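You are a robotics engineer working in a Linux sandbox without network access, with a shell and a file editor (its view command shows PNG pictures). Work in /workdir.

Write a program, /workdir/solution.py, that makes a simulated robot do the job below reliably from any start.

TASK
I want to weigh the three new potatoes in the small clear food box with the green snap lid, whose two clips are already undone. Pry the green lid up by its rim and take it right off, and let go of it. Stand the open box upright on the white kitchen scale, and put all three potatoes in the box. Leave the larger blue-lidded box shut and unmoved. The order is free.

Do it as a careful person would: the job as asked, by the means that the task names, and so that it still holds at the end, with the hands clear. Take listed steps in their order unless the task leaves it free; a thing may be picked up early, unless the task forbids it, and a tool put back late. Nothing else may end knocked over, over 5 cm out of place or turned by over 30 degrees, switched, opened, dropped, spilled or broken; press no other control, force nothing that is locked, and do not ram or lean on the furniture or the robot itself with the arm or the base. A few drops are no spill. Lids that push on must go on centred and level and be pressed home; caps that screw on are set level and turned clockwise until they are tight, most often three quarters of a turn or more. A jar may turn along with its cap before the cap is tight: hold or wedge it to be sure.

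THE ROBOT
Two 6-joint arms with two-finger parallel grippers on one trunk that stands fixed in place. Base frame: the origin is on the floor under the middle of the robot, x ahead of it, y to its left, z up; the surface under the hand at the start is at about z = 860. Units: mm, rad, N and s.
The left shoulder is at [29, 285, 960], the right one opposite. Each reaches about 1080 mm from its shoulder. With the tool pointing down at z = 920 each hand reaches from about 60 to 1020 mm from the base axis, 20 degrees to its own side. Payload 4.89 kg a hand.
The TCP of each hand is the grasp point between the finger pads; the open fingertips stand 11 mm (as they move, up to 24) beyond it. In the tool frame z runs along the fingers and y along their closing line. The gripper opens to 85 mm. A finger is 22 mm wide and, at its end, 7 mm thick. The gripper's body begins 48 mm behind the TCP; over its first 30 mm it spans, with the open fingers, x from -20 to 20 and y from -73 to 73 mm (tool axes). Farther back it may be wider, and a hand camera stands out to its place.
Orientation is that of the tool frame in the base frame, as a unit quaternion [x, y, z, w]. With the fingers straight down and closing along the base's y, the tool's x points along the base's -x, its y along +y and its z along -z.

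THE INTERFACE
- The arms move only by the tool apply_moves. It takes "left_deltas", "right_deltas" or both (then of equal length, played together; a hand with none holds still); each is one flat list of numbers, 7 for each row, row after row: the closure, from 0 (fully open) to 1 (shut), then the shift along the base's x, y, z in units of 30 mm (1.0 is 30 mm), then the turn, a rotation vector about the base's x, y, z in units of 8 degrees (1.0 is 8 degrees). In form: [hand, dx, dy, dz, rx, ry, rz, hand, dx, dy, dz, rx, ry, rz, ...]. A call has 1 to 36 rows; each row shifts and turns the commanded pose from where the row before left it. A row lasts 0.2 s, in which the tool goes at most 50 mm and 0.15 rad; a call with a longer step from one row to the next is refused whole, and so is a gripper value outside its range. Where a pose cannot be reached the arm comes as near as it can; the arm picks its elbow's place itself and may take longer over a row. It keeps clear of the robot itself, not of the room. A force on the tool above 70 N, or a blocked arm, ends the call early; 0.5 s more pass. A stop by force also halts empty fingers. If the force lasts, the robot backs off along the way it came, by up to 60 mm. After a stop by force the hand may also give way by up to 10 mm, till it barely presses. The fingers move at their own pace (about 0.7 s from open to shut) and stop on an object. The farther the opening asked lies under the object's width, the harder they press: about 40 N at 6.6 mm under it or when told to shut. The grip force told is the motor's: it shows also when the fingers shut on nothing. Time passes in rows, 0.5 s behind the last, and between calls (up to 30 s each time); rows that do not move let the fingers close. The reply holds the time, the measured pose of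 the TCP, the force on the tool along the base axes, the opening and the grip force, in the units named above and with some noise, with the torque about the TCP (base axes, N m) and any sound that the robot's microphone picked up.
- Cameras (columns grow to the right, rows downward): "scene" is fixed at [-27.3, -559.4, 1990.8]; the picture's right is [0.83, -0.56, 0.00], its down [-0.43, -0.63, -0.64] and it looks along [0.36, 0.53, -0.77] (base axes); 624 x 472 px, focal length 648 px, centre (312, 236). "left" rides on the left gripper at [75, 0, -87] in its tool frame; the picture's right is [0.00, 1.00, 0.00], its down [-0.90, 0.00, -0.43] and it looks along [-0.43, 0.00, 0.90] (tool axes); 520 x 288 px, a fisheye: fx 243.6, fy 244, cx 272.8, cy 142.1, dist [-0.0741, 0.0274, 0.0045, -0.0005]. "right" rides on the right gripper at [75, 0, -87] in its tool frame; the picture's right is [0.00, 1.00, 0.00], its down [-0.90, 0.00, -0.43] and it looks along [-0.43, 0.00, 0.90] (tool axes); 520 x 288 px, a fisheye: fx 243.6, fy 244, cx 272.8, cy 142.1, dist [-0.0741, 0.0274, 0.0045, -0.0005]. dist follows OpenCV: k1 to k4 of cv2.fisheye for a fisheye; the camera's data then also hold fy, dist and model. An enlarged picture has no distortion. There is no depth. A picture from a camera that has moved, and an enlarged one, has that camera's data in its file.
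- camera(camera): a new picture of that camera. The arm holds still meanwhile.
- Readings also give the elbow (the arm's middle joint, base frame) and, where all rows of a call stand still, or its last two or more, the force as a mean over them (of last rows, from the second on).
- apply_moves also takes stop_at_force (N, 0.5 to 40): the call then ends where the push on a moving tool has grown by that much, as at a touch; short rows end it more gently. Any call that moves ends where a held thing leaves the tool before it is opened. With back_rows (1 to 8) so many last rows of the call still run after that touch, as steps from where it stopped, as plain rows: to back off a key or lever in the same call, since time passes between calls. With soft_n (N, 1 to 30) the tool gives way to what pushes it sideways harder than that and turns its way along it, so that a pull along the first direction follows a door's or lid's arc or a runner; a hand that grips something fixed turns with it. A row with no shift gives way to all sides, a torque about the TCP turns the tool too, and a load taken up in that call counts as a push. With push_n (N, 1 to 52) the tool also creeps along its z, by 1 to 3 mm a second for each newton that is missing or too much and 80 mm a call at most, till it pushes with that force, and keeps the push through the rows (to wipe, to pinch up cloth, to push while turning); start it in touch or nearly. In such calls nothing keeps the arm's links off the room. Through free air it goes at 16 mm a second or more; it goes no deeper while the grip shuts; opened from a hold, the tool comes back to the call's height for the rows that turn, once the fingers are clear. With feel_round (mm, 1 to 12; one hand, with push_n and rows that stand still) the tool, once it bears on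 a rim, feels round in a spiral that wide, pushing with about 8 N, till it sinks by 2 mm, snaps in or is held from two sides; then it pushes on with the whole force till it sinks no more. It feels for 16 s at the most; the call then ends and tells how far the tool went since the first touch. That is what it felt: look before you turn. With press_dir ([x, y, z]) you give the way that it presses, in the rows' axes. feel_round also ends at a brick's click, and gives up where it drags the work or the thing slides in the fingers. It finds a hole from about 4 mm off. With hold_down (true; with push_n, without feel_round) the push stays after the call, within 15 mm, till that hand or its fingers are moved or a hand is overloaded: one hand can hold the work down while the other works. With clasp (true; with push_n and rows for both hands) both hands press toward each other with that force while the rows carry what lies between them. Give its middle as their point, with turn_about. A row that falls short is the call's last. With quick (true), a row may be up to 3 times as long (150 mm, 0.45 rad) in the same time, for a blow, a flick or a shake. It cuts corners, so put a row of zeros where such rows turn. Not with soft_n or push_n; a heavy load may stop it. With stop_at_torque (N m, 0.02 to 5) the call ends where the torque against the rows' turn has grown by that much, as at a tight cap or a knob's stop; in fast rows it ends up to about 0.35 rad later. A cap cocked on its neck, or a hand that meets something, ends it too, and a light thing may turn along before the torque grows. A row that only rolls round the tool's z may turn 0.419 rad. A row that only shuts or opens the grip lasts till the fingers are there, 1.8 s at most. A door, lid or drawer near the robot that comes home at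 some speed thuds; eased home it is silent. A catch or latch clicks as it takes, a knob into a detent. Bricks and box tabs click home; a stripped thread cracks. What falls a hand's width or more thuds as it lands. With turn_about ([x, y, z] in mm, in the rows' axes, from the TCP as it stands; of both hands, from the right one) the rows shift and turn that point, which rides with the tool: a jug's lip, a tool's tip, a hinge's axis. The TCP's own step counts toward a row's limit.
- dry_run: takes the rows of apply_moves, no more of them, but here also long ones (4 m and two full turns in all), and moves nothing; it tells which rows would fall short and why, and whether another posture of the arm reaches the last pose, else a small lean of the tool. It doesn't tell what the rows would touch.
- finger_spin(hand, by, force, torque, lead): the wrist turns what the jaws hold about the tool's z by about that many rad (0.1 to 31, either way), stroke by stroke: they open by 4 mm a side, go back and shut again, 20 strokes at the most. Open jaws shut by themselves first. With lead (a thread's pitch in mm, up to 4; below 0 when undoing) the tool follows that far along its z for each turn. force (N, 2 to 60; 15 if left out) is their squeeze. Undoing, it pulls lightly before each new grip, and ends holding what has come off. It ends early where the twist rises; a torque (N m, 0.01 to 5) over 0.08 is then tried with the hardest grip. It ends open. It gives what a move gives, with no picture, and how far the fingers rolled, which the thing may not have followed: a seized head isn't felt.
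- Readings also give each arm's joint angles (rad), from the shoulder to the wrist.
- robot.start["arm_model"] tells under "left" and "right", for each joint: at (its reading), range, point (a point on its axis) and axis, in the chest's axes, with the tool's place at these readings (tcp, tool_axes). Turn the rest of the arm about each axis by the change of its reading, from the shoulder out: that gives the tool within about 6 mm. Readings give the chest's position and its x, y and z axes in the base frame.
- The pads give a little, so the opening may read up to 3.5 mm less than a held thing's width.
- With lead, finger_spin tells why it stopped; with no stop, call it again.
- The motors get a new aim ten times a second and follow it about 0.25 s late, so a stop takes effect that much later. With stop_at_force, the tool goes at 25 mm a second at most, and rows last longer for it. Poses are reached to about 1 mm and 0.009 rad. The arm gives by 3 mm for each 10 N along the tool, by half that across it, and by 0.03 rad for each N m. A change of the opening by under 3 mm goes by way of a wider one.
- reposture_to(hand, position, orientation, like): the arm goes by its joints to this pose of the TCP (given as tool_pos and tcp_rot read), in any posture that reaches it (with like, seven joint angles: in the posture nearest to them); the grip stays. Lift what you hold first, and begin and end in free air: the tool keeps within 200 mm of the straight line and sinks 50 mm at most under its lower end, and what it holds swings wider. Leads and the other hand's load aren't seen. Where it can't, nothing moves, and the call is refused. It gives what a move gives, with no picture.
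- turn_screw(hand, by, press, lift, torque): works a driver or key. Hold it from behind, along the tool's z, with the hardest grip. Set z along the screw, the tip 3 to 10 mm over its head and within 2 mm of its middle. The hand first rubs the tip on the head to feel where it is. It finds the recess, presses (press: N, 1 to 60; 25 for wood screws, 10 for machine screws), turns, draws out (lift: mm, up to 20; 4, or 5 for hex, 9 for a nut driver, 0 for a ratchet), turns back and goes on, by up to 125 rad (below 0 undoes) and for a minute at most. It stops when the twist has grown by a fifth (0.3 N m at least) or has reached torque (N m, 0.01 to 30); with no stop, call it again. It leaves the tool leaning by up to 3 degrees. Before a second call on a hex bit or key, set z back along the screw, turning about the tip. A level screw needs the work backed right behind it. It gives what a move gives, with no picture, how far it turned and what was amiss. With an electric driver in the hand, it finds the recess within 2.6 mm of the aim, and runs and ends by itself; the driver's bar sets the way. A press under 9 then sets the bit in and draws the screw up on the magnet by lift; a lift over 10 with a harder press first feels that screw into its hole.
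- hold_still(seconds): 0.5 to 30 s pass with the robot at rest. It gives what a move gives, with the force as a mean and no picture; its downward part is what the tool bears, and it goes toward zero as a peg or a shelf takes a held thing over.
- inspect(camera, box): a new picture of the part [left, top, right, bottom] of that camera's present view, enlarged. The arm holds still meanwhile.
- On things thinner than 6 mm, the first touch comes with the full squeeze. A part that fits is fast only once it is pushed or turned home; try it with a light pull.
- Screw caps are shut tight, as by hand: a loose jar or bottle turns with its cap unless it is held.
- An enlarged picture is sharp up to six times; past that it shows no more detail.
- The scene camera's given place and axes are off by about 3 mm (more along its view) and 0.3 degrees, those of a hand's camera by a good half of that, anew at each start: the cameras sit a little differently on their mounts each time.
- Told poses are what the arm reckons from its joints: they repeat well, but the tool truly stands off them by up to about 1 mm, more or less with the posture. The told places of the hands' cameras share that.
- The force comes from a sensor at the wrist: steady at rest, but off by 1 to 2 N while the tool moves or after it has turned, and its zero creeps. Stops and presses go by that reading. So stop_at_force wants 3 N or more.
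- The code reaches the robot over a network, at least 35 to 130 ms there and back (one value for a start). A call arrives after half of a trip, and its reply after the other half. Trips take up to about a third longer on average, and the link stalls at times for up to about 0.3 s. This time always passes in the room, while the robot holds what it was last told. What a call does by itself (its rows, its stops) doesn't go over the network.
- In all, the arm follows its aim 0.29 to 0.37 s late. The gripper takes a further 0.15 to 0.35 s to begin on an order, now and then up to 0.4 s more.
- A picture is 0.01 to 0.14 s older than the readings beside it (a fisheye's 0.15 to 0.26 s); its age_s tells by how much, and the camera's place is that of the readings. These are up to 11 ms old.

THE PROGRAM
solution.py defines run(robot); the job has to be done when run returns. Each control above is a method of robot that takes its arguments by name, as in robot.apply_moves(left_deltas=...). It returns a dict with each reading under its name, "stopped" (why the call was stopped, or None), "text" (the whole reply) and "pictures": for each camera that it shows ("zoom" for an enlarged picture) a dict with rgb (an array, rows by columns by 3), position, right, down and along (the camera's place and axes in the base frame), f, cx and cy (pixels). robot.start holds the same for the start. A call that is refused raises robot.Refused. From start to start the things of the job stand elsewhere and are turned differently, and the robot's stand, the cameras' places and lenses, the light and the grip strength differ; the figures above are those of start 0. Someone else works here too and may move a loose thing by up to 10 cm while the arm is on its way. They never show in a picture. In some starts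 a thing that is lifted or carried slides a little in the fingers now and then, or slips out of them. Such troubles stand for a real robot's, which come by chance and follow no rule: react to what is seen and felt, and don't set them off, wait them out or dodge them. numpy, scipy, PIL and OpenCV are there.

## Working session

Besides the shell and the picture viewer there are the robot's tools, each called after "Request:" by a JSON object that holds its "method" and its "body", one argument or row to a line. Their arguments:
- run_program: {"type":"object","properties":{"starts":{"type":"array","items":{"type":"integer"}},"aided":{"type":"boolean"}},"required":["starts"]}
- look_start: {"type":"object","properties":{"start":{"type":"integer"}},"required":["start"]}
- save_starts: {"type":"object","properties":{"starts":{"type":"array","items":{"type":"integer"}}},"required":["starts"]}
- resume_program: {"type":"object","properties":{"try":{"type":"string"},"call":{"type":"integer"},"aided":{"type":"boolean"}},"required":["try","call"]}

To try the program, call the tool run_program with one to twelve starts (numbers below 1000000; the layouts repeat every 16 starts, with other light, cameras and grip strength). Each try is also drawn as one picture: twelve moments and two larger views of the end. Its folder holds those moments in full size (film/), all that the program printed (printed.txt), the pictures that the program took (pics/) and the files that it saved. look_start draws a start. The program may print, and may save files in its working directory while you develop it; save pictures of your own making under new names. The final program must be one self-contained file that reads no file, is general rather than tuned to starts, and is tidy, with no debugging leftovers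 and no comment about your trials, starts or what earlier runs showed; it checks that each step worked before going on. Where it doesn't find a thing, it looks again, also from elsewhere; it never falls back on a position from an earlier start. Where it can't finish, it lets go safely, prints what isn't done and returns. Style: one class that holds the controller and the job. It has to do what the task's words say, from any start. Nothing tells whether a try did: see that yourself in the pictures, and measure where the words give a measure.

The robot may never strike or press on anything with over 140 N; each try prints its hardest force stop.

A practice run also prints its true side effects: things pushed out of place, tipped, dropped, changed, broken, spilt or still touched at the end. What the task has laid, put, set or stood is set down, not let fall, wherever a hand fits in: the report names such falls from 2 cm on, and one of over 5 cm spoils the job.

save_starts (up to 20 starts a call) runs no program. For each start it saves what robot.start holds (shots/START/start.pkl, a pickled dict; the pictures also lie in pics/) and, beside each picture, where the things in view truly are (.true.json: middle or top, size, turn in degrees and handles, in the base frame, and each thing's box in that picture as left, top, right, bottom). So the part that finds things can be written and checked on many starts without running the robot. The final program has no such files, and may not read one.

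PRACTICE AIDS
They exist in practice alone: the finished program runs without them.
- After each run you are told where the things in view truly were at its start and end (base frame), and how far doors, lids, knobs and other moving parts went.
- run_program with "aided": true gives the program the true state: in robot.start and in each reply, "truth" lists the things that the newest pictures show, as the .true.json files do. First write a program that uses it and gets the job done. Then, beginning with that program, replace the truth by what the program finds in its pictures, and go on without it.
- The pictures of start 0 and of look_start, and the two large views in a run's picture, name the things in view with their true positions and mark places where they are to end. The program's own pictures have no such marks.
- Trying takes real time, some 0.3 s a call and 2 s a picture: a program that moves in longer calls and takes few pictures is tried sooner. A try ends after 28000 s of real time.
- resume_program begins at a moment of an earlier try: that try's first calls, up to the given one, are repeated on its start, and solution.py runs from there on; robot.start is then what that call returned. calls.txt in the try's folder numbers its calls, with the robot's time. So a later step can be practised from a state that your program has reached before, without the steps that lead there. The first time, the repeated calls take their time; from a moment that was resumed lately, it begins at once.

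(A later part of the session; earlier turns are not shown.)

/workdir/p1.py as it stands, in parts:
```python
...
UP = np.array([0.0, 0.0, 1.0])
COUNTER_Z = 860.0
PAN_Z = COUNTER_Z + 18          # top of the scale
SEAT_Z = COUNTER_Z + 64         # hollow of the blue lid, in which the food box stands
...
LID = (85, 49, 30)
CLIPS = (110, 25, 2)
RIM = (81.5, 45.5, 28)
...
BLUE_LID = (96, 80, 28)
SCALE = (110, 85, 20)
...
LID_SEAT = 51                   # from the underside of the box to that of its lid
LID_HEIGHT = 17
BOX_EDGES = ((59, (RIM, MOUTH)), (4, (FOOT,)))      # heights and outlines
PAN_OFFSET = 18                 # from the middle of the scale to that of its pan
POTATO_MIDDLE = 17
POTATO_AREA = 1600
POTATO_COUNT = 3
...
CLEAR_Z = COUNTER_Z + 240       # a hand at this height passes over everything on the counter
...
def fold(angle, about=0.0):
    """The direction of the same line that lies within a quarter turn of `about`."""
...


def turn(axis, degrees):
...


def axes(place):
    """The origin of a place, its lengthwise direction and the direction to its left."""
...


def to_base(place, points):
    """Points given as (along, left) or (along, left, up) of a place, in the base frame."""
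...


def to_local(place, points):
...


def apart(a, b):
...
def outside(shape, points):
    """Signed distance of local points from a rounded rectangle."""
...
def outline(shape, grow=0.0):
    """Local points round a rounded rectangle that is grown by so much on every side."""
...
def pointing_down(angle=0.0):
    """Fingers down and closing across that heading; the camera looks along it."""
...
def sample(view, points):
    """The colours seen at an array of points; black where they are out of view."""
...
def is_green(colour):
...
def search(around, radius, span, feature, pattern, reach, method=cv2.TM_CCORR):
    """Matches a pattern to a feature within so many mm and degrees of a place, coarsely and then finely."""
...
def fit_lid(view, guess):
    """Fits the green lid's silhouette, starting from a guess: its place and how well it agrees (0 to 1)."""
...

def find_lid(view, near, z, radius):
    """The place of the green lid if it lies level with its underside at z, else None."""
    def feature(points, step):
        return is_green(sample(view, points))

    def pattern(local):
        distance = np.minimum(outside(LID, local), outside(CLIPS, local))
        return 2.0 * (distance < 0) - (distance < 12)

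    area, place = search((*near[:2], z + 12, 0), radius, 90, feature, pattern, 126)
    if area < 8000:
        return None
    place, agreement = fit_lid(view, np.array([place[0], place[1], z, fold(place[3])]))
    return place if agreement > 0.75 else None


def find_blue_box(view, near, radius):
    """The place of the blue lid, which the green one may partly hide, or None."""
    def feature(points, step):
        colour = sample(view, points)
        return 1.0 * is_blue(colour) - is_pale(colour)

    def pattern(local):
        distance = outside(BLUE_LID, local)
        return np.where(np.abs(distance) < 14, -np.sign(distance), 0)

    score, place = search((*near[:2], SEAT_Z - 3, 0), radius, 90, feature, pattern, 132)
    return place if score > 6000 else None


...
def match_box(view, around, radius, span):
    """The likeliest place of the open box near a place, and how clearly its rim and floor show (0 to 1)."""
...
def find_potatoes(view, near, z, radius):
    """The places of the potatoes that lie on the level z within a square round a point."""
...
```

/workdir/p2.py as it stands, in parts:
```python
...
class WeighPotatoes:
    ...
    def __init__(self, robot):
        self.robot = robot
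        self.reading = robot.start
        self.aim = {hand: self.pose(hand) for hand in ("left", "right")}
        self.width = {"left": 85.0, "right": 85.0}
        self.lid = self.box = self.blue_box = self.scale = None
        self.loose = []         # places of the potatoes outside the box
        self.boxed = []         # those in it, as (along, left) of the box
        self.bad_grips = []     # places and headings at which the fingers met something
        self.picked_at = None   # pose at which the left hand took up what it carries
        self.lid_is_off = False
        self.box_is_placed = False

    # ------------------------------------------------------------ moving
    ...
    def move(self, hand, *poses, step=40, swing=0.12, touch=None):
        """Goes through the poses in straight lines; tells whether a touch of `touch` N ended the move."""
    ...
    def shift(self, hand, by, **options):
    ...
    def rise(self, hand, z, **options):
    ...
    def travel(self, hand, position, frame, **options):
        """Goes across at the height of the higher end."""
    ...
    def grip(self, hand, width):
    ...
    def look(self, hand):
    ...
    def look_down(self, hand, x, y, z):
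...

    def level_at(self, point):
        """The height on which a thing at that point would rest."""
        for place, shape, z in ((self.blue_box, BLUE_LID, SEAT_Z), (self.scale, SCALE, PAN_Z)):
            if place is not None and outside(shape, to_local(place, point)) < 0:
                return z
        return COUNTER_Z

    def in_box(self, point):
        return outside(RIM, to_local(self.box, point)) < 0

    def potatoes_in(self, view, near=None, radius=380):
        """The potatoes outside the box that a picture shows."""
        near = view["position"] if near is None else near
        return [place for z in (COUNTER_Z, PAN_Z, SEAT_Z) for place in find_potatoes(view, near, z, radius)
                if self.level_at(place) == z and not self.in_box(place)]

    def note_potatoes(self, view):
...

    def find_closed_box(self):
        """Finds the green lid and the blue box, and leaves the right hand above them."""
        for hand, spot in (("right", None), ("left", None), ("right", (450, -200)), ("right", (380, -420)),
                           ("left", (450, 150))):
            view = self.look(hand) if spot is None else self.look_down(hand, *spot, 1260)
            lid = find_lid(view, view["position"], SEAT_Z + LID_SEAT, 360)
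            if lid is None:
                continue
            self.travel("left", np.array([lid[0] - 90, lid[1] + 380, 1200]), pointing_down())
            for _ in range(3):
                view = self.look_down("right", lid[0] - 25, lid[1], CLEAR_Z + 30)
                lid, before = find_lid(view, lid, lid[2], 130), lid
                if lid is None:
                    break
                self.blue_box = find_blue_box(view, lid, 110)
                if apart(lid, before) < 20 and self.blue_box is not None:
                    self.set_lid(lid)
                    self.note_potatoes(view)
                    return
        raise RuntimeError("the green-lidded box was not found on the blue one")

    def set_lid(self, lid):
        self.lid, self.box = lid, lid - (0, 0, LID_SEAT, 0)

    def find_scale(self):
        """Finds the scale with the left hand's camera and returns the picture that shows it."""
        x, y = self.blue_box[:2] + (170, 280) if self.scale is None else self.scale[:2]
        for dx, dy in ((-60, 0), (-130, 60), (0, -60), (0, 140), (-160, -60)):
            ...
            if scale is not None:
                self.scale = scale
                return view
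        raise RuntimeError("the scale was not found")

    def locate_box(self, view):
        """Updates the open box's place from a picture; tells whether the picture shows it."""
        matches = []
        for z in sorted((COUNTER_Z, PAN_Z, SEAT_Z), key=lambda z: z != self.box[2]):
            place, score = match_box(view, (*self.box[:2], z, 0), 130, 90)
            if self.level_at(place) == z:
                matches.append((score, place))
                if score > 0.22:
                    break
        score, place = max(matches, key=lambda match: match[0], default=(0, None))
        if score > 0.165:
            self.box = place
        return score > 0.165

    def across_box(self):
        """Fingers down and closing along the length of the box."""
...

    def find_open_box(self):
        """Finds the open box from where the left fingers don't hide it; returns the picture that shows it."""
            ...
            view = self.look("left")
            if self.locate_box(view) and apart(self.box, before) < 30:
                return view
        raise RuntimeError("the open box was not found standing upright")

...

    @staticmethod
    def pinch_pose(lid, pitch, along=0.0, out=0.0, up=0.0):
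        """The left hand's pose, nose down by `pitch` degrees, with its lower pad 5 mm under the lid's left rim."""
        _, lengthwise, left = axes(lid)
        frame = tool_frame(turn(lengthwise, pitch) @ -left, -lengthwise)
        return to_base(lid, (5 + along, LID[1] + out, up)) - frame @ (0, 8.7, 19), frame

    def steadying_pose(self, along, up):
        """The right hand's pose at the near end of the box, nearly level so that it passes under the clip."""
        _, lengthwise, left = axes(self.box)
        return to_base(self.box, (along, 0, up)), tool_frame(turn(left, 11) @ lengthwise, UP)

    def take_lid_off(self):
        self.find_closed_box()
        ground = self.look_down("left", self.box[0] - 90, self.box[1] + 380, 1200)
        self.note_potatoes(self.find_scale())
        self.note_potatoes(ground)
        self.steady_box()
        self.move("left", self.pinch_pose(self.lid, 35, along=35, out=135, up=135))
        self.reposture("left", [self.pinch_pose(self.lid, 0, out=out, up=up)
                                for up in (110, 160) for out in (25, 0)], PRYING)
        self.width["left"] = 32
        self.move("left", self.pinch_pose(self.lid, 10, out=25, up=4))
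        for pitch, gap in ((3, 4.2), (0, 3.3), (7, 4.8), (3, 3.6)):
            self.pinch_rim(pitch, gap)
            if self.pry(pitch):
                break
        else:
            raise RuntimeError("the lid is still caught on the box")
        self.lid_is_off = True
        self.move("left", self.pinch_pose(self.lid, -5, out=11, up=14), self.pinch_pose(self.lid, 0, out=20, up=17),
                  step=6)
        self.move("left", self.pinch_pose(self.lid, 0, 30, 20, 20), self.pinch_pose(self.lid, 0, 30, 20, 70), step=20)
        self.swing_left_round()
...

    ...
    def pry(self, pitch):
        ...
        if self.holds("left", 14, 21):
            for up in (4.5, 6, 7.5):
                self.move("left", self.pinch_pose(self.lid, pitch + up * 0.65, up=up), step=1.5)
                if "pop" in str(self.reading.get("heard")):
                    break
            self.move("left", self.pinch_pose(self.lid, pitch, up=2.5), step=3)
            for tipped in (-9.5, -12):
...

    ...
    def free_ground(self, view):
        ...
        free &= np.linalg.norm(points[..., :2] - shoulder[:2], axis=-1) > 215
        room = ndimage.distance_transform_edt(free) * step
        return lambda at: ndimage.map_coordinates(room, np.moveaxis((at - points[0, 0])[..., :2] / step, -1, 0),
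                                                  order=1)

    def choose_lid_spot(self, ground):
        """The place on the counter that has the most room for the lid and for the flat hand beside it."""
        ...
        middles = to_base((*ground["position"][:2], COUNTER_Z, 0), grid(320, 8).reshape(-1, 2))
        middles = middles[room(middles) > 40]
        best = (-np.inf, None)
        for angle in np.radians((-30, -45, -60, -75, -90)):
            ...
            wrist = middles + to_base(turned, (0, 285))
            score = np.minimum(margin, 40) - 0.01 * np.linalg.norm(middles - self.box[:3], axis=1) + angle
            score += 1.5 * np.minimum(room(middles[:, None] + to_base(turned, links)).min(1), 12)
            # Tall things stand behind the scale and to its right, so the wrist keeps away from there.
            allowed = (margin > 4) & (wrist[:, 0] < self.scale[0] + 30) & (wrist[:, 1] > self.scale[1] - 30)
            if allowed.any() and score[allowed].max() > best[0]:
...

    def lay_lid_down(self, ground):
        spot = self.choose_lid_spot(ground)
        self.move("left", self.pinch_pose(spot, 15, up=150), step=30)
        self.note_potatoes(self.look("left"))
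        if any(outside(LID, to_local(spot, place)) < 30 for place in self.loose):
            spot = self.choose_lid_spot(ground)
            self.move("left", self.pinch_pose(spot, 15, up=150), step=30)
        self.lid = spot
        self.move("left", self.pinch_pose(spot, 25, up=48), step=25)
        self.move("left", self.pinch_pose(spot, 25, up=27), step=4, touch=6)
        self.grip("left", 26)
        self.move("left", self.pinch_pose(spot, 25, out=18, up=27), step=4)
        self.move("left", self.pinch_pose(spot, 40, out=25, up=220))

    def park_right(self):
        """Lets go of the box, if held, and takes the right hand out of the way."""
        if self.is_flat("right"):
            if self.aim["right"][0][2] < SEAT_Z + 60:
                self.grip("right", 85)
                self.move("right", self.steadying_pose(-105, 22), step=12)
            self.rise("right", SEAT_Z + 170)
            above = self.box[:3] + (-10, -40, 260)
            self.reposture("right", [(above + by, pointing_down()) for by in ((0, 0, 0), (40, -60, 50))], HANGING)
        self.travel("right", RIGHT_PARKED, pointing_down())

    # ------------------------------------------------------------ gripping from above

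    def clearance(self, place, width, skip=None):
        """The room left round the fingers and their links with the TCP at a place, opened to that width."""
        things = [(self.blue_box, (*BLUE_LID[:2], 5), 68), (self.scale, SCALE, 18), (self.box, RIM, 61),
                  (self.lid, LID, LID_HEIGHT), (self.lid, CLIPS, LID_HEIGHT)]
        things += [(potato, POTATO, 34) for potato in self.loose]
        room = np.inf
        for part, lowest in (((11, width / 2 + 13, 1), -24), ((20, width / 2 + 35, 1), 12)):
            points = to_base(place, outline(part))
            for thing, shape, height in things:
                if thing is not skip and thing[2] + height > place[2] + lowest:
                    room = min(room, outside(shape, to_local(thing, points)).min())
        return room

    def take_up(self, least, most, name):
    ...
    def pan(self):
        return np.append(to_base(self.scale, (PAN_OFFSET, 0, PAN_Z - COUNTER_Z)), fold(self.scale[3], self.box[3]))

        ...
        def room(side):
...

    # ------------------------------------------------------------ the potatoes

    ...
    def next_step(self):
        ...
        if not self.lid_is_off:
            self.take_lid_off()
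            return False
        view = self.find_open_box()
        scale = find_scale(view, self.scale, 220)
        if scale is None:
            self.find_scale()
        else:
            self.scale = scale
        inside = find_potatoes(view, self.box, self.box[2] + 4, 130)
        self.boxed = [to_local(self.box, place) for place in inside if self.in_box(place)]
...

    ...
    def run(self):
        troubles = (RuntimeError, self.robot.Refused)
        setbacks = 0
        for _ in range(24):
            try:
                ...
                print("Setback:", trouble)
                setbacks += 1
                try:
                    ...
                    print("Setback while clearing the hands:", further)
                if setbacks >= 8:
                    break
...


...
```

Request:
{"method": "resume_program", "body": {
  "try": "033_start34",
  "call": 34,
  "aided": true
}}

```text
start 34: the program ran to its end; ended at 207 s after 80 calls; force stops 0; side effects: food box is still touched; food box/cap is still touched; picture: runs/037_start34/film.png
truly, at the start (base frame, mm): food box middle [450.0, -200.0, 954.0], turned 180.0 degrees; kitchen scale pan top [638.0, 45.0, 878.0], turned -90.0 degrees; new potato middle [275.0, 83.0, 877.0], turned -151.0 degrees; new potato middle [274.0, 226.0, 877.0], turned -45.0 degrees; new potato middle [430.0, 156.0, 876.0], turned -151.0 degrees; green-lidded food box clip middle [548.0, -200.0, 989.0], turned to 100.0 degrees (shut 0.0, open 100.0); lid middle [450.0, -200.0, 983.0], turned 180.0 degrees; green-lidded food box clip middle [352.0, -200.0, 989.0], turned to 100.0 degrees (shut 0.0, open 100.0); lid middle [450.0, -200.0, 919.0], turned 180.0 degrees; sandwich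 box clip middle [545.0, -200.0, 912.0], turned to 0.0 degrees (shut 0.0, open 100.0); measuring jug middle [585.0, -395.0, 932.0], turned -90.0 degrees; sandwich box clip middle [355.0, -200.0, 912.0], turned to 0.0 degrees (shut 0.0, open 100.0); sandwich box middle [450.0, -200.0, 890.0], turned 180.0 degrees; toaster lever middle [761.0, -230.0, 986.0], slid to -0.0 (shut 0.0, open 76.0); toaster browning dial middle [651.0, -260.0, 898.0], turned to 100.0 degrees (shut 0.0, open 250.0); toaster cancel button middle [655.0, -200.0, 898.0], slid to -0.0 (shut 0.0, open 2.0)
truly, at the end (base frame, mm): food box middle [451.0, -199.0, 954.0], turned 180.0 degrees; kitchen scale pan top [638.0, 45.0, 878.0], turned -90.0 degrees; new potato middle [275.0, 83.0, 877.0], turned -151.0 degrees; food box top [451.0, -199.0, 928.0], turned 180.0 degrees; new potato middle [274.0, 226.0, 877.0], turned -45.0 degrees; new potato middle [430.0, 156.0, 876.0], turned -151.0 degrees; lid middle [450.0, -200.0, 919.0], turned 180.0 degrees; lid middle [396.0, 288.0, 1004.0], turned 150.0 degrees; sandwich box middle [450.0, -200.0, 890.0], turned 180.0 degrees; green-lidded food box clip middle [480.0, 238.0, 1009.0], turned to 98.8 degrees (shut 0.0, open 100.0); green-lidded food box clip middle [310.0, 336.0, 1009.0], turned to 98.8 degrees (shut 0.0, open 100.0); sandwich box clip middle [545.0, -200.0, 912.0], turned to 0.0 degrees (shut 0.0, open 100.0); kitchen scale tare button middle [534.0, -10.0, 879.0], slid to -0.0 (shut 0.0, open 2.0); dishcloth middle [584.0, 430.0, 863.0], its own corners [[531.0, 486.0, 861.0], [529.0, 481.0, 863.0], [532.0, 480.0, 865.0], [535.0, 484.0, 866.0]], 27% lying open; toaster cancel button middle [655.0, -200.0, 898.0], slid to -0.0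 (shut 0.0, open 2.0); toaster browning dial middle [651.0, -260.0, 898.0], turned to 100.0 degrees (shut 0.0, open 250.0)
truly, parts that move: green-lidded food box clip turns from 0 (shut) to 100 (open) degrees: 100 at the start, 100 to 100 on the way, 100 at the end; green-lidded food box clip turns from 0 (shut) to 100 (open) degrees: 100 at the start, 100 to 100 on the way, 100 at the end; sandwich box clip turns from 0 (shut) to 100 (open) degrees: 0 at the start, 0 to 0 on the way, 0 at the end; sandwich box clip turns from 0 (shut) to 100 (open) degrees: 0 at the start, 0 to 0 on the way, 0 at the end; toaster lever slides from 0 (shut) to 76 (open) mm: -0 at the start, -0 to -0 on the way, -0 at the end; toaster browning dial turns from 0 (shut) to 250 (open) degrees: 100 at the start, 100 to 100 on the way, 100 at the end; toaster cancel button slides from 0 (shut) to 2 (open) mm: -0 at the start, -0 to -0 on the way, -0 at the end; kitchen scale tare button slides from 0 (shut) to 2 (open) mm: -0 at the start, -0 to -0 on the way, -0 at the end
```

```bash
cd /workdir && cat runs/037_*/log.txt
```

```text
55.0 [396.0, 289.0, 1007.0] 150.0 15 16.8
94.1 [396.0, 289.0, 1004.0] 150.0 18 16.8
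98.0 [396.0, 288.0, 1004.0] 150.0 18 16.8
101.9 [396.0, 288.0, 1003.0] 150.0 18 16.8
105.8 [396.0, 288.0, 1004.0] 150.0 19 16.8
109.7 [396.0, 288.0, 1003.0] 150.0 19 16.8
113.6 [396.0, 288.0, 1004.0] 150.0 19 16.8
117.5 [396.0, 289.0, 1004.0] 150.0 19 16.8
121.4 [396.0, 288.0, 1004.0] 150.0 19 16.8
133.1 [396.0, 288.0, 1003.0] 150.0 19 16.8
137.0 [396.0, 288.0, 1004.0] 150.0 19 16.8
140.9 [396.0, 288.0, 1003.0] 150.0 19 16.8
144.8 [396.0, 289.0, 1004.0] 150.0 19 16.8
152.6 [396.0, 288.0, 1004.0] 150.0 19 16.8
168.3 [396.0, 288.0, 1003.0] 150.0 19 16.8
183.9 [396.0, 289.0, 1004.0] 150.0 19 16.8
203.4 [396.0, 288.0, 1004.0] 150.0 19 16.8
```

```bash
cd /workdir && cp p1.py p1_v3.py && cp p2.py p2_v3.py && python - <<'EOF'
def rep(s,a,b):
    assert s.count(a)==1,(s.count(a),a)
    return s.replace(a,b)
def between(s,a,b,new):
    i=s.index(a);j=s.index(b,i);return s[:i]+new+s[j:]
s=open('p1.py').read()
s=between(s,'def find_lid(','def find_blue_box(','''def find_lid(view, near, levels, radius):
    """The place of the green lid if it lies level with its underside at one of the heights, else None."""
    def feature(points, step):
        return is_green(sample(view, points))

    def pattern(local):
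        distance = np.minimum(outside(LID, local), outside(CLIPS, local))
        return 2.0 * (distance < 0) - (distance < 12)

    fits = [(None, 0.75)]
    for z in levels:
        area, place = search((*near[:2], z + 12, 0), radius, 90, feature, pattern, 126)
        if area > 8000:
            fits.append(fit_lid(view, np.array([place[0], place[1], z, fold(place[3])])))
    return max(fits, key=lambda fit: fit[1])[0]


''')
s=rep(s,'''    return place if score > 6000 else None''','''    place[2] = COUNTER_Z
    return place if score > 6000 else None''')
s=rep(s,'''"""The place of the blue lid, which the green one may partly hide, or None."""''','''"""The place of the blue-lidded box, which the green lid may partly hide, or None."""''')
s=rep(s,'''LID_HEIGHT = 17
''','''LID_HEIGHT = 17
LID_HOLLOW = 13                 # from the underside of the lid to the flat within its rim
BOX_HEIGHT = 61
''')
open('p1.py','w').write(s)

s=open('p2.py').read()
s=rep(s,'''        self.lid_is_off = False
        self.box_is_placed = False
''','''        self.lid_is_off = self.lid_is_laid = self.box_is_placed = False
        self.setbacks = 0
''')
s=between(s,'    def level_at(','    def in_box(','''    def level_at(self, point):
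        """The height on which a thing at that point would rest."""
        for place, shape, z in ((self.blue_box, BLUE_LID, SEAT_Z), (self.scale, SCALE, PAN_Z),
                                (self.lid, LID, COUNTER_Z + LID_HOLLOW)):
            if place is not None and outside(shape, to_local(place, point)) < 0:
                return z
        return COUNTER_Z

''')
s=rep(s,'''        return [place for z in (COUNTER_Z, PAN_Z, SEAT_Z) for place in find_potatoes(view, near, z, radius)
''','''        return [place for z in LEVELS for place in find_potatoes(view, near, z, radius)
''')
s=between(s,'    def find_closed_box(','    def set_lid(','''    def centre_on_lid(self, hand, near, levels):
        """Looks for the lid round a point until it shows straight below: the picture and its place, or None."""
        for _ in range(3):
            view = self.look_down(hand, near[0] - 25, near[1], CLEAR_Z + 30)
            lid = find_lid(view, near, levels, 200)
            if lid is None or apart(lid, near) < 20:
                break
            near = lid
        return view, lid

    def find_closed_box(self):
        """Finds the green lid and the blue box, and leaves the right hand above them."""
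        levels = [SEAT_Z + LID_SEAT]
        for hand, spot in (("right", None), ("left", None), ("right", (450, -200)), ("right", (380, -420)),
                           ("left", (450, 150))):
            view = self.look(hand) if spot is None else self.look_down(hand, *spot, 1260)
            lid = find_lid(view, view["position"], levels, 360)
            if lid is None:
                continue
            self.travel("left", np.array([lid[0] - 90, lid[1] + 380, 1200]), pointing_down())
            view, lid = self.centre_on_lid("right", lid, levels)
            self.blue_box = None if lid is None else find_blue_box(view, lid, 110)
            if self.blue_box is not None:
                self.set_lid(lid)
                self.note_potatoes(view)
                return
        raise RuntimeError("the green-lidded box was not found on the blue one")

''')
s=rep(s,'''        """Finds the scale with the left hand's camera and returns the picture that shows it."""
''','''        """Finds the scale with the left hand's camera."""
''')
s=rep(s,'''                self.scale = scale
                return view
        raise RuntimeError("the scale was not found")
''','''                self.scale = scale
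                return
        raise RuntimeError("the scale was not found")

    def look_at_counter(self):
        """A picture of the counter in front of the scale; notes the potatoes that lie there."""
        view = self.look_down("left", self.blue_box[0] - 90, self.blue_box[1] + 380, 1200)
        self.note_potatoes(view)
        return view
''')
s=between(s,'    def locate_box(','    def across_box(','''    def locate_box(self, view):
        """The open box's place in a picture, or None. A faint match counts only where the box is expected."""
        matches = [(0.165, None)]
        for z in sorted((COUNTER_Z, PAN_Z, SEAT_Z), key=lambda z: z != self.box[2]):
            place, score = match_box(view, (*self.box[:2], z, 0), 130, 90)
            if abs(self.level_at(place) - z) < 6:
                matches.append((score + 0.035 * (apart(place, self.box) < 12), place))
                if score > 0.22:
                    break
        return max(matches, key=lambda match: match[0])[1]

''')
s=rep(s,'''            if self.locate_box(view) and apart(self.box, before) < 30:
                return view
''','''            box = self.locate_box(view)
            if box is not None:
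                self.box = box
                if apart(box, before) < 30:
                    return view
''')
s=rep(s,'''        ground = self.look_down("left", self.box[0] - 90, self.box[1] + 380, 1200)
        self.note_potatoes(self.find_scale())
        self.note_potatoes(ground)
''','''        self.find_scale()
        ground = self.look_at_counter()
''')
s=rep(s,'''            for up in (4.5, 6, 7.5):
                self.move("left", self.pinch_pose(self.lid, pitch + up * 0.65, up=up), step=1.5)
                if "pop" in str(self.reading.get("heard")):
                    break
''','''            heard = str(self.reading.get("heard"))
            for up in (4.5, 6, 7.5):
                self.move("left", self.pinch_pose(self.lid, pitch + up * 0.65, up=up), step=1.5)
                if "pop" in heard + str(self.reading.get("heard")):
                    break
''')
s=rep(s,'''        room = ndimage.distance_transform_edt(free) * step
''','''        room = (ndimage.distance_transform_edt(free) - ndimage.distance_transform_edt(~free)) * step
''')
s=rep(s,'''        middles = middles[room(middles) > 40]
''','''        middles = middles[room(middles) > 25]
''')
s=rep(s,'''            score = np.minimum(margin, 40) - 0.01 * np.linalg.norm(middles - self.box[:3], axis=1) + angle
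            score += 1.5 * np.minimum(room(middles[:, None] + to_base(turned, links)).min(1), 12)
''','''            score = np.minimum(margin, 40) + 6 * np.minimum(margin, 5) + angle
            score += 1.5 * np.clip(room(middles[:, None] + to_base(turned, links)).min(1), 0, 12)
            score -= 0.01 * np.linalg.norm(middles - self.box[:3], axis=1)
''')
s=rep(s,'''            allowed = (margin > 4) & (wrist''','''            allowed = (wrist''')
s=between(s,'    def lay_lid_down(','    def park_right(','''    def lay_lid_down(self, ground):
        """Sets the lid's far edge on the counter, lowers the near edge and draws the fingers out from under it."""
        self.move("left", self.pinch_pose(self.choose_lid_spot(ground), 15, up=150), step=30)
        self.note_potatoes(self.look("left"))
        self.lid = self.choose_lid_spot(ground)
        self.move("left", self.pinch_pose(self.lid, 15, up=150), self.pinch_pose(self.lid, 25, up=55), step=25)
        for width in (26, 27):
            if not self.move("left", self.pinch_pose(self.lid, 25, up=27), step=4, touch=6):
                pass
            self.grip("left", 26)
        self.move("left", self.pinch_pose(self.lid, 25, out=18, up=27), step=4)
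        self.move("left", self.pinch_pose(self.lid, 40, out=25, up=220))

    def check_lid(self):
        """Looks where the lid has come to lie, and takes it off the box, the scale or a potato."""
        for near in (self.lid, self.scale, self.box):
            lid = self.centre_on_lid("left", near, (COUNTER_Z, PAN_Z, SEAT_Z + BOX_HEIGHT))[1]
            if lid is not None:
                self.lid = lid
                on_scale = outside(SCALE, to_local(self.scale, to_base(lid, outline(LID)))).min() < -15
                if lid[2] > SEAT_Z or on_scale or any(outside(LID, to_local(lid, p)) < 0 for p in self.loose):
                    self.move_lid_aside()
                    return
                break
        self.lid_is_laid = True

    def move_lid_aside(self):
        """Takes the loose lid by its rim from above and lays it on the counter."""
        spot = self.choose_lid_spot(self.look_at_counter())
        self.lid[3] = fold(self.lid[3], -0.8)
        support = self.box if self.lid[2] > SEAT_Z else self.scale
        side = np.sign(to_local(self.lid, support)[1]) * (-1 if self.setbacks % 3 == 0 else 1)

        def pose(lid, up):
            return to_base(lid, (0, 43 * side, LID_HOLLOW + 24 + up)), pointing_down(lid[3])

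        self.travel("left", *pose(self.lid, 35))
        for width in (34, 17):
            self.grip("left", width)
            self.move("left", pose(self.lid, -20), step=2, touch=3)
        self.take_up(1, 16, "the lid's rim")
        self.shift("left", UP * 45, step=10)
        self.travel("left", *pose(spot, 30), step=30)
        self.lid = spot
        self.move("left", pose(spot, -5), step=3, touch=4)
        self.grip("left", 30)

''')
s=rep(s,'''        for width in (26, 27):
            if not self.move("left", self.pinch_pose(self.lid, 25, up=27), step=4, touch=6):
                pass
            self.grip("left", 26)
        self.move("left", self.pinch_pose(self.lid, 25, out=18, up=27), step=4)
''','''        lowest = self.pinch_pose(self.lid, 25, up=27)
        self.move("left", lowest, step=4, touch=6)
        self.grip("left", 26)
        self.move("left", lowest, self.pinch_pose(self.lid, 25, out=18, up=27), step=4, touch=15)
''')
s=rep(s,'(self.box, RIM, 61)','(self.box, RIM, BOX_HEIGHT)')
s=between(s,'    @staticmethod\n    def wall_pose(','    # ------------------------------------------------------------ the potatoes','''    @staticmethod
    def wall_pose(box, up):
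        """The left hand's pose astride the left wall of the box, leaning so that the box hangs level."""
        return to_base(box, (0, 42, 57 + up)), turn(axes(box)[1], -7) @ pointing_down(box[3])

    def carry_box(self):
        self.width["left"] = 35
        self.travel("left", *self.wall_pose(self.box, 45))
        box = self.locate_box(self.look("left"))
        if box is not None:
            if apart(box, self.box) > 15:
                raise RuntimeError("the box is no longer where it was seen")
            self.box[:2] = (self.box[:2] + box[:2]) / 2
        if self.move("left", self.wall_pose(self.box, 35), self.wall_pose(self.box, 0), touch=6):
            raise RuntimeError("the fingers met something above the box's wall")
        self.take_up(3, 14, "the box's wall")

        # The far side of the box can sag by some 30 mm in this grip, so it is carried well above what it passes.
        height = max(self.box[2], PAN_Z + 15) + 48
        self.move("left", self.wall_pose(self.box, height - self.box[2]), step=10)
        self.box += (self.pan() - self.box) * (0.5, 0.5, 0, 0.5)
        self.move("left", self.wall_pose(self.box, height - self.box[2]), step=25)
        scale = find_scale(self.look("left"), self.scale, 220)
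        if scale is not None and apart(scale, self.scale) > 6:
            self.scale = scale
        self.box = self.pan()
        self.move("left", self.wall_pose(self.box, height - PAN_Z), self.wall_pose(self.box, 40), step=25)
        if not self.move("left", self.wall_pose(self.box, -14), step=2, touch=4):
            raise RuntimeError("the box did not come down on the scale")
        self.grip("left", 30)
        self.shift("left", UP * 60)

''')
s=rep(s,'''            self.take_lid_off()
            return False
''','''            self.take_lid_off()
            return False
        if not self.lid_is_laid:
            self.check_lid()
            return False
''')
s=rep(s,'''        scale = find_scale(view, self.scale, 220)
        if scale is None:
            self.find_scale()
        else:
            self.scale = scale
''','')
s=rep(s,'''        view = self.find_open_box()
''','''        self.find_scale()
        view = self.find_open_box()
''')
s=rep(s,'''        setbacks = 0
        for _ in range(24):''','''        for _ in range(30):''')
s=rep(s,'''                setbacks += 1''','''                self.setbacks += 1''')
s=rep(s,'''                if setbacks >= 8''','''                if self.setbacks >= 8''')
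open('p2.py','w').write(s)
s=open('p1.py').read()
s=rep(s,'''POTATO_MIDDLE = 17
''','''LEVELS = (COUNTER_Z, COUNTER_Z + LID_HOLLOW, PAN_Z, SEAT_Z)     # on which a potato may lie
POTATO_MIDDLE = 17
''')
open('p1.py','w').write(s)
EOF
sed -n '/def find_open_box/,/def pinch_pose/p' p2.py
```

```text
    def find_open_box(self):
        """Finds the open box from where the left fingers don't hide it; returns the picture that shows it."""
        self.rise("left", SEAT_Z + 70, step=25)
        for ahead, aside, up in ((50, 0, 170), (50, 50, 200), (40, -40, 230), (50, 0, 180)):
            before, frame = self.box, self.across_box()
            self.move("left", (before[:3] + frame @ (-ahead, aside, -up), frame), step=30)
            view = self.look("left")
            box = self.locate_box(view)
            if box is not None:
                self.box = box
                if apart(box, before) < 30:
                    return view
        raise RuntimeError("the open box was not found standing upright")

    # ------------------------------------------------------------ the lid

    @staticmethod
    def pinch_pose(lid, pitch, along=0.0, out=0.0, up=0.0):
```

```bash
cd /workdir && cat > ed.py <<'EOF'
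def rep(s,a,b):
    assert s.count(a)==1,(s.count(a),a)
    return s.replace(a,b)
def between(s,a,b,new):
    i=s.index(a);j=s.index(b,i);return s[:i]+new+s[j:]
EOF
python - <<'EOF'
from ed import *
s=open('p2.py').read()
s=between(s,'    def find_open_box(','    # ------------------------------------------------------------ the lid','''    def find_open_box(self):
        """Finds the open box, at its last place or on the way to the scale; returns the picture that shows it."""
        self.rise("left", SEAT_Z + 70, step=25)
        last = self.box
        for share in (0, 0.5, 1, 0):
            self.box = last + (self.pan() - last) * (share, share, 0, 0)
            for offset in ((-50, 0, -170), (-50, 50, -200), (-40, -40, -230)):      # the fingers don't hide it
                before, frame = self.box, self.across_box()
                self.move("left", (before[:3] + frame @ offset, frame), step=30)
                view = self.look("left")
                box = self.locate_box(view)
                if box is not None:
                    self.box = box
                    if apart(box, before) < 30:
                        return view
        raise RuntimeError("the open box was not found standing upright")

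''')
s=between(s,'''        self.move("left", self.pinch_pose(self.choose_lid_spot(ground), 15''','''        self.move("left", self.pinch_pose(self.lid, 40''','''        self.lid = self.choose_lid_spot(ground)
        self.move("left", self.pinch_pose(self.lid, 15, up=150), step=30)
        self.note_potatoes(self.look("left"))
        self.lid = self.choose_lid_spot(ground)
        self.move("left", self.pinch_pose(self.lid, 15, up=150), self.pinch_pose(self.lid, 25, up=55), step=25)
        lowest = self.pinch_pose(self.lid, 25, up=27)
        self.move("left", lowest, step=4, touch=6)
        self.grip("left", 26)
        self.move("left", lowest, step=4, touch=6)
        self.shift("left", 18 * axes(self.lid)[2], step=4)
''')
s=rep(s,'fold(self.scale[3], self.box[3]))','fold(self.scale[3]))')
s=between(s,'''        self.box += (self.pan() - self.box)''','''        self.grip("left", 30)
        self.shift("left", UP * 60)''','''        halfway = (self.box + self.pan()) / 2
        self.move("left", self.wall_pose(halfway, height - halfway[2]), step=25)
        scale = find_scale(self.look("left"), self.scale, 220)
        if scale is not None and apart(scale, self.scale) > 6:
            self.scale = scale
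        pan = self.pan()
        self.move("left", self.wall_pose(pan, height - PAN_Z), self.wall_pose(pan, 40), step=25)
        if not self.move("left", self.wall_pose(pan, -14), step=2, touch=4):
            raise RuntimeError("the box did not come down on the scale")
        self.box = pan
''')
s=rep(s,"* (-1 if self.setbacks % 3 == 0 else 1)","* (-1) ** (self.setbacks // 3)")
open('p2.py','w').write(s)
EOF
cat p1.py p2.py dev.py > solution.py; python -c "import solution"; python -m pyflakes solution.py 2>&1 | head
```

```text
python3.13: No module named pyflakes
```

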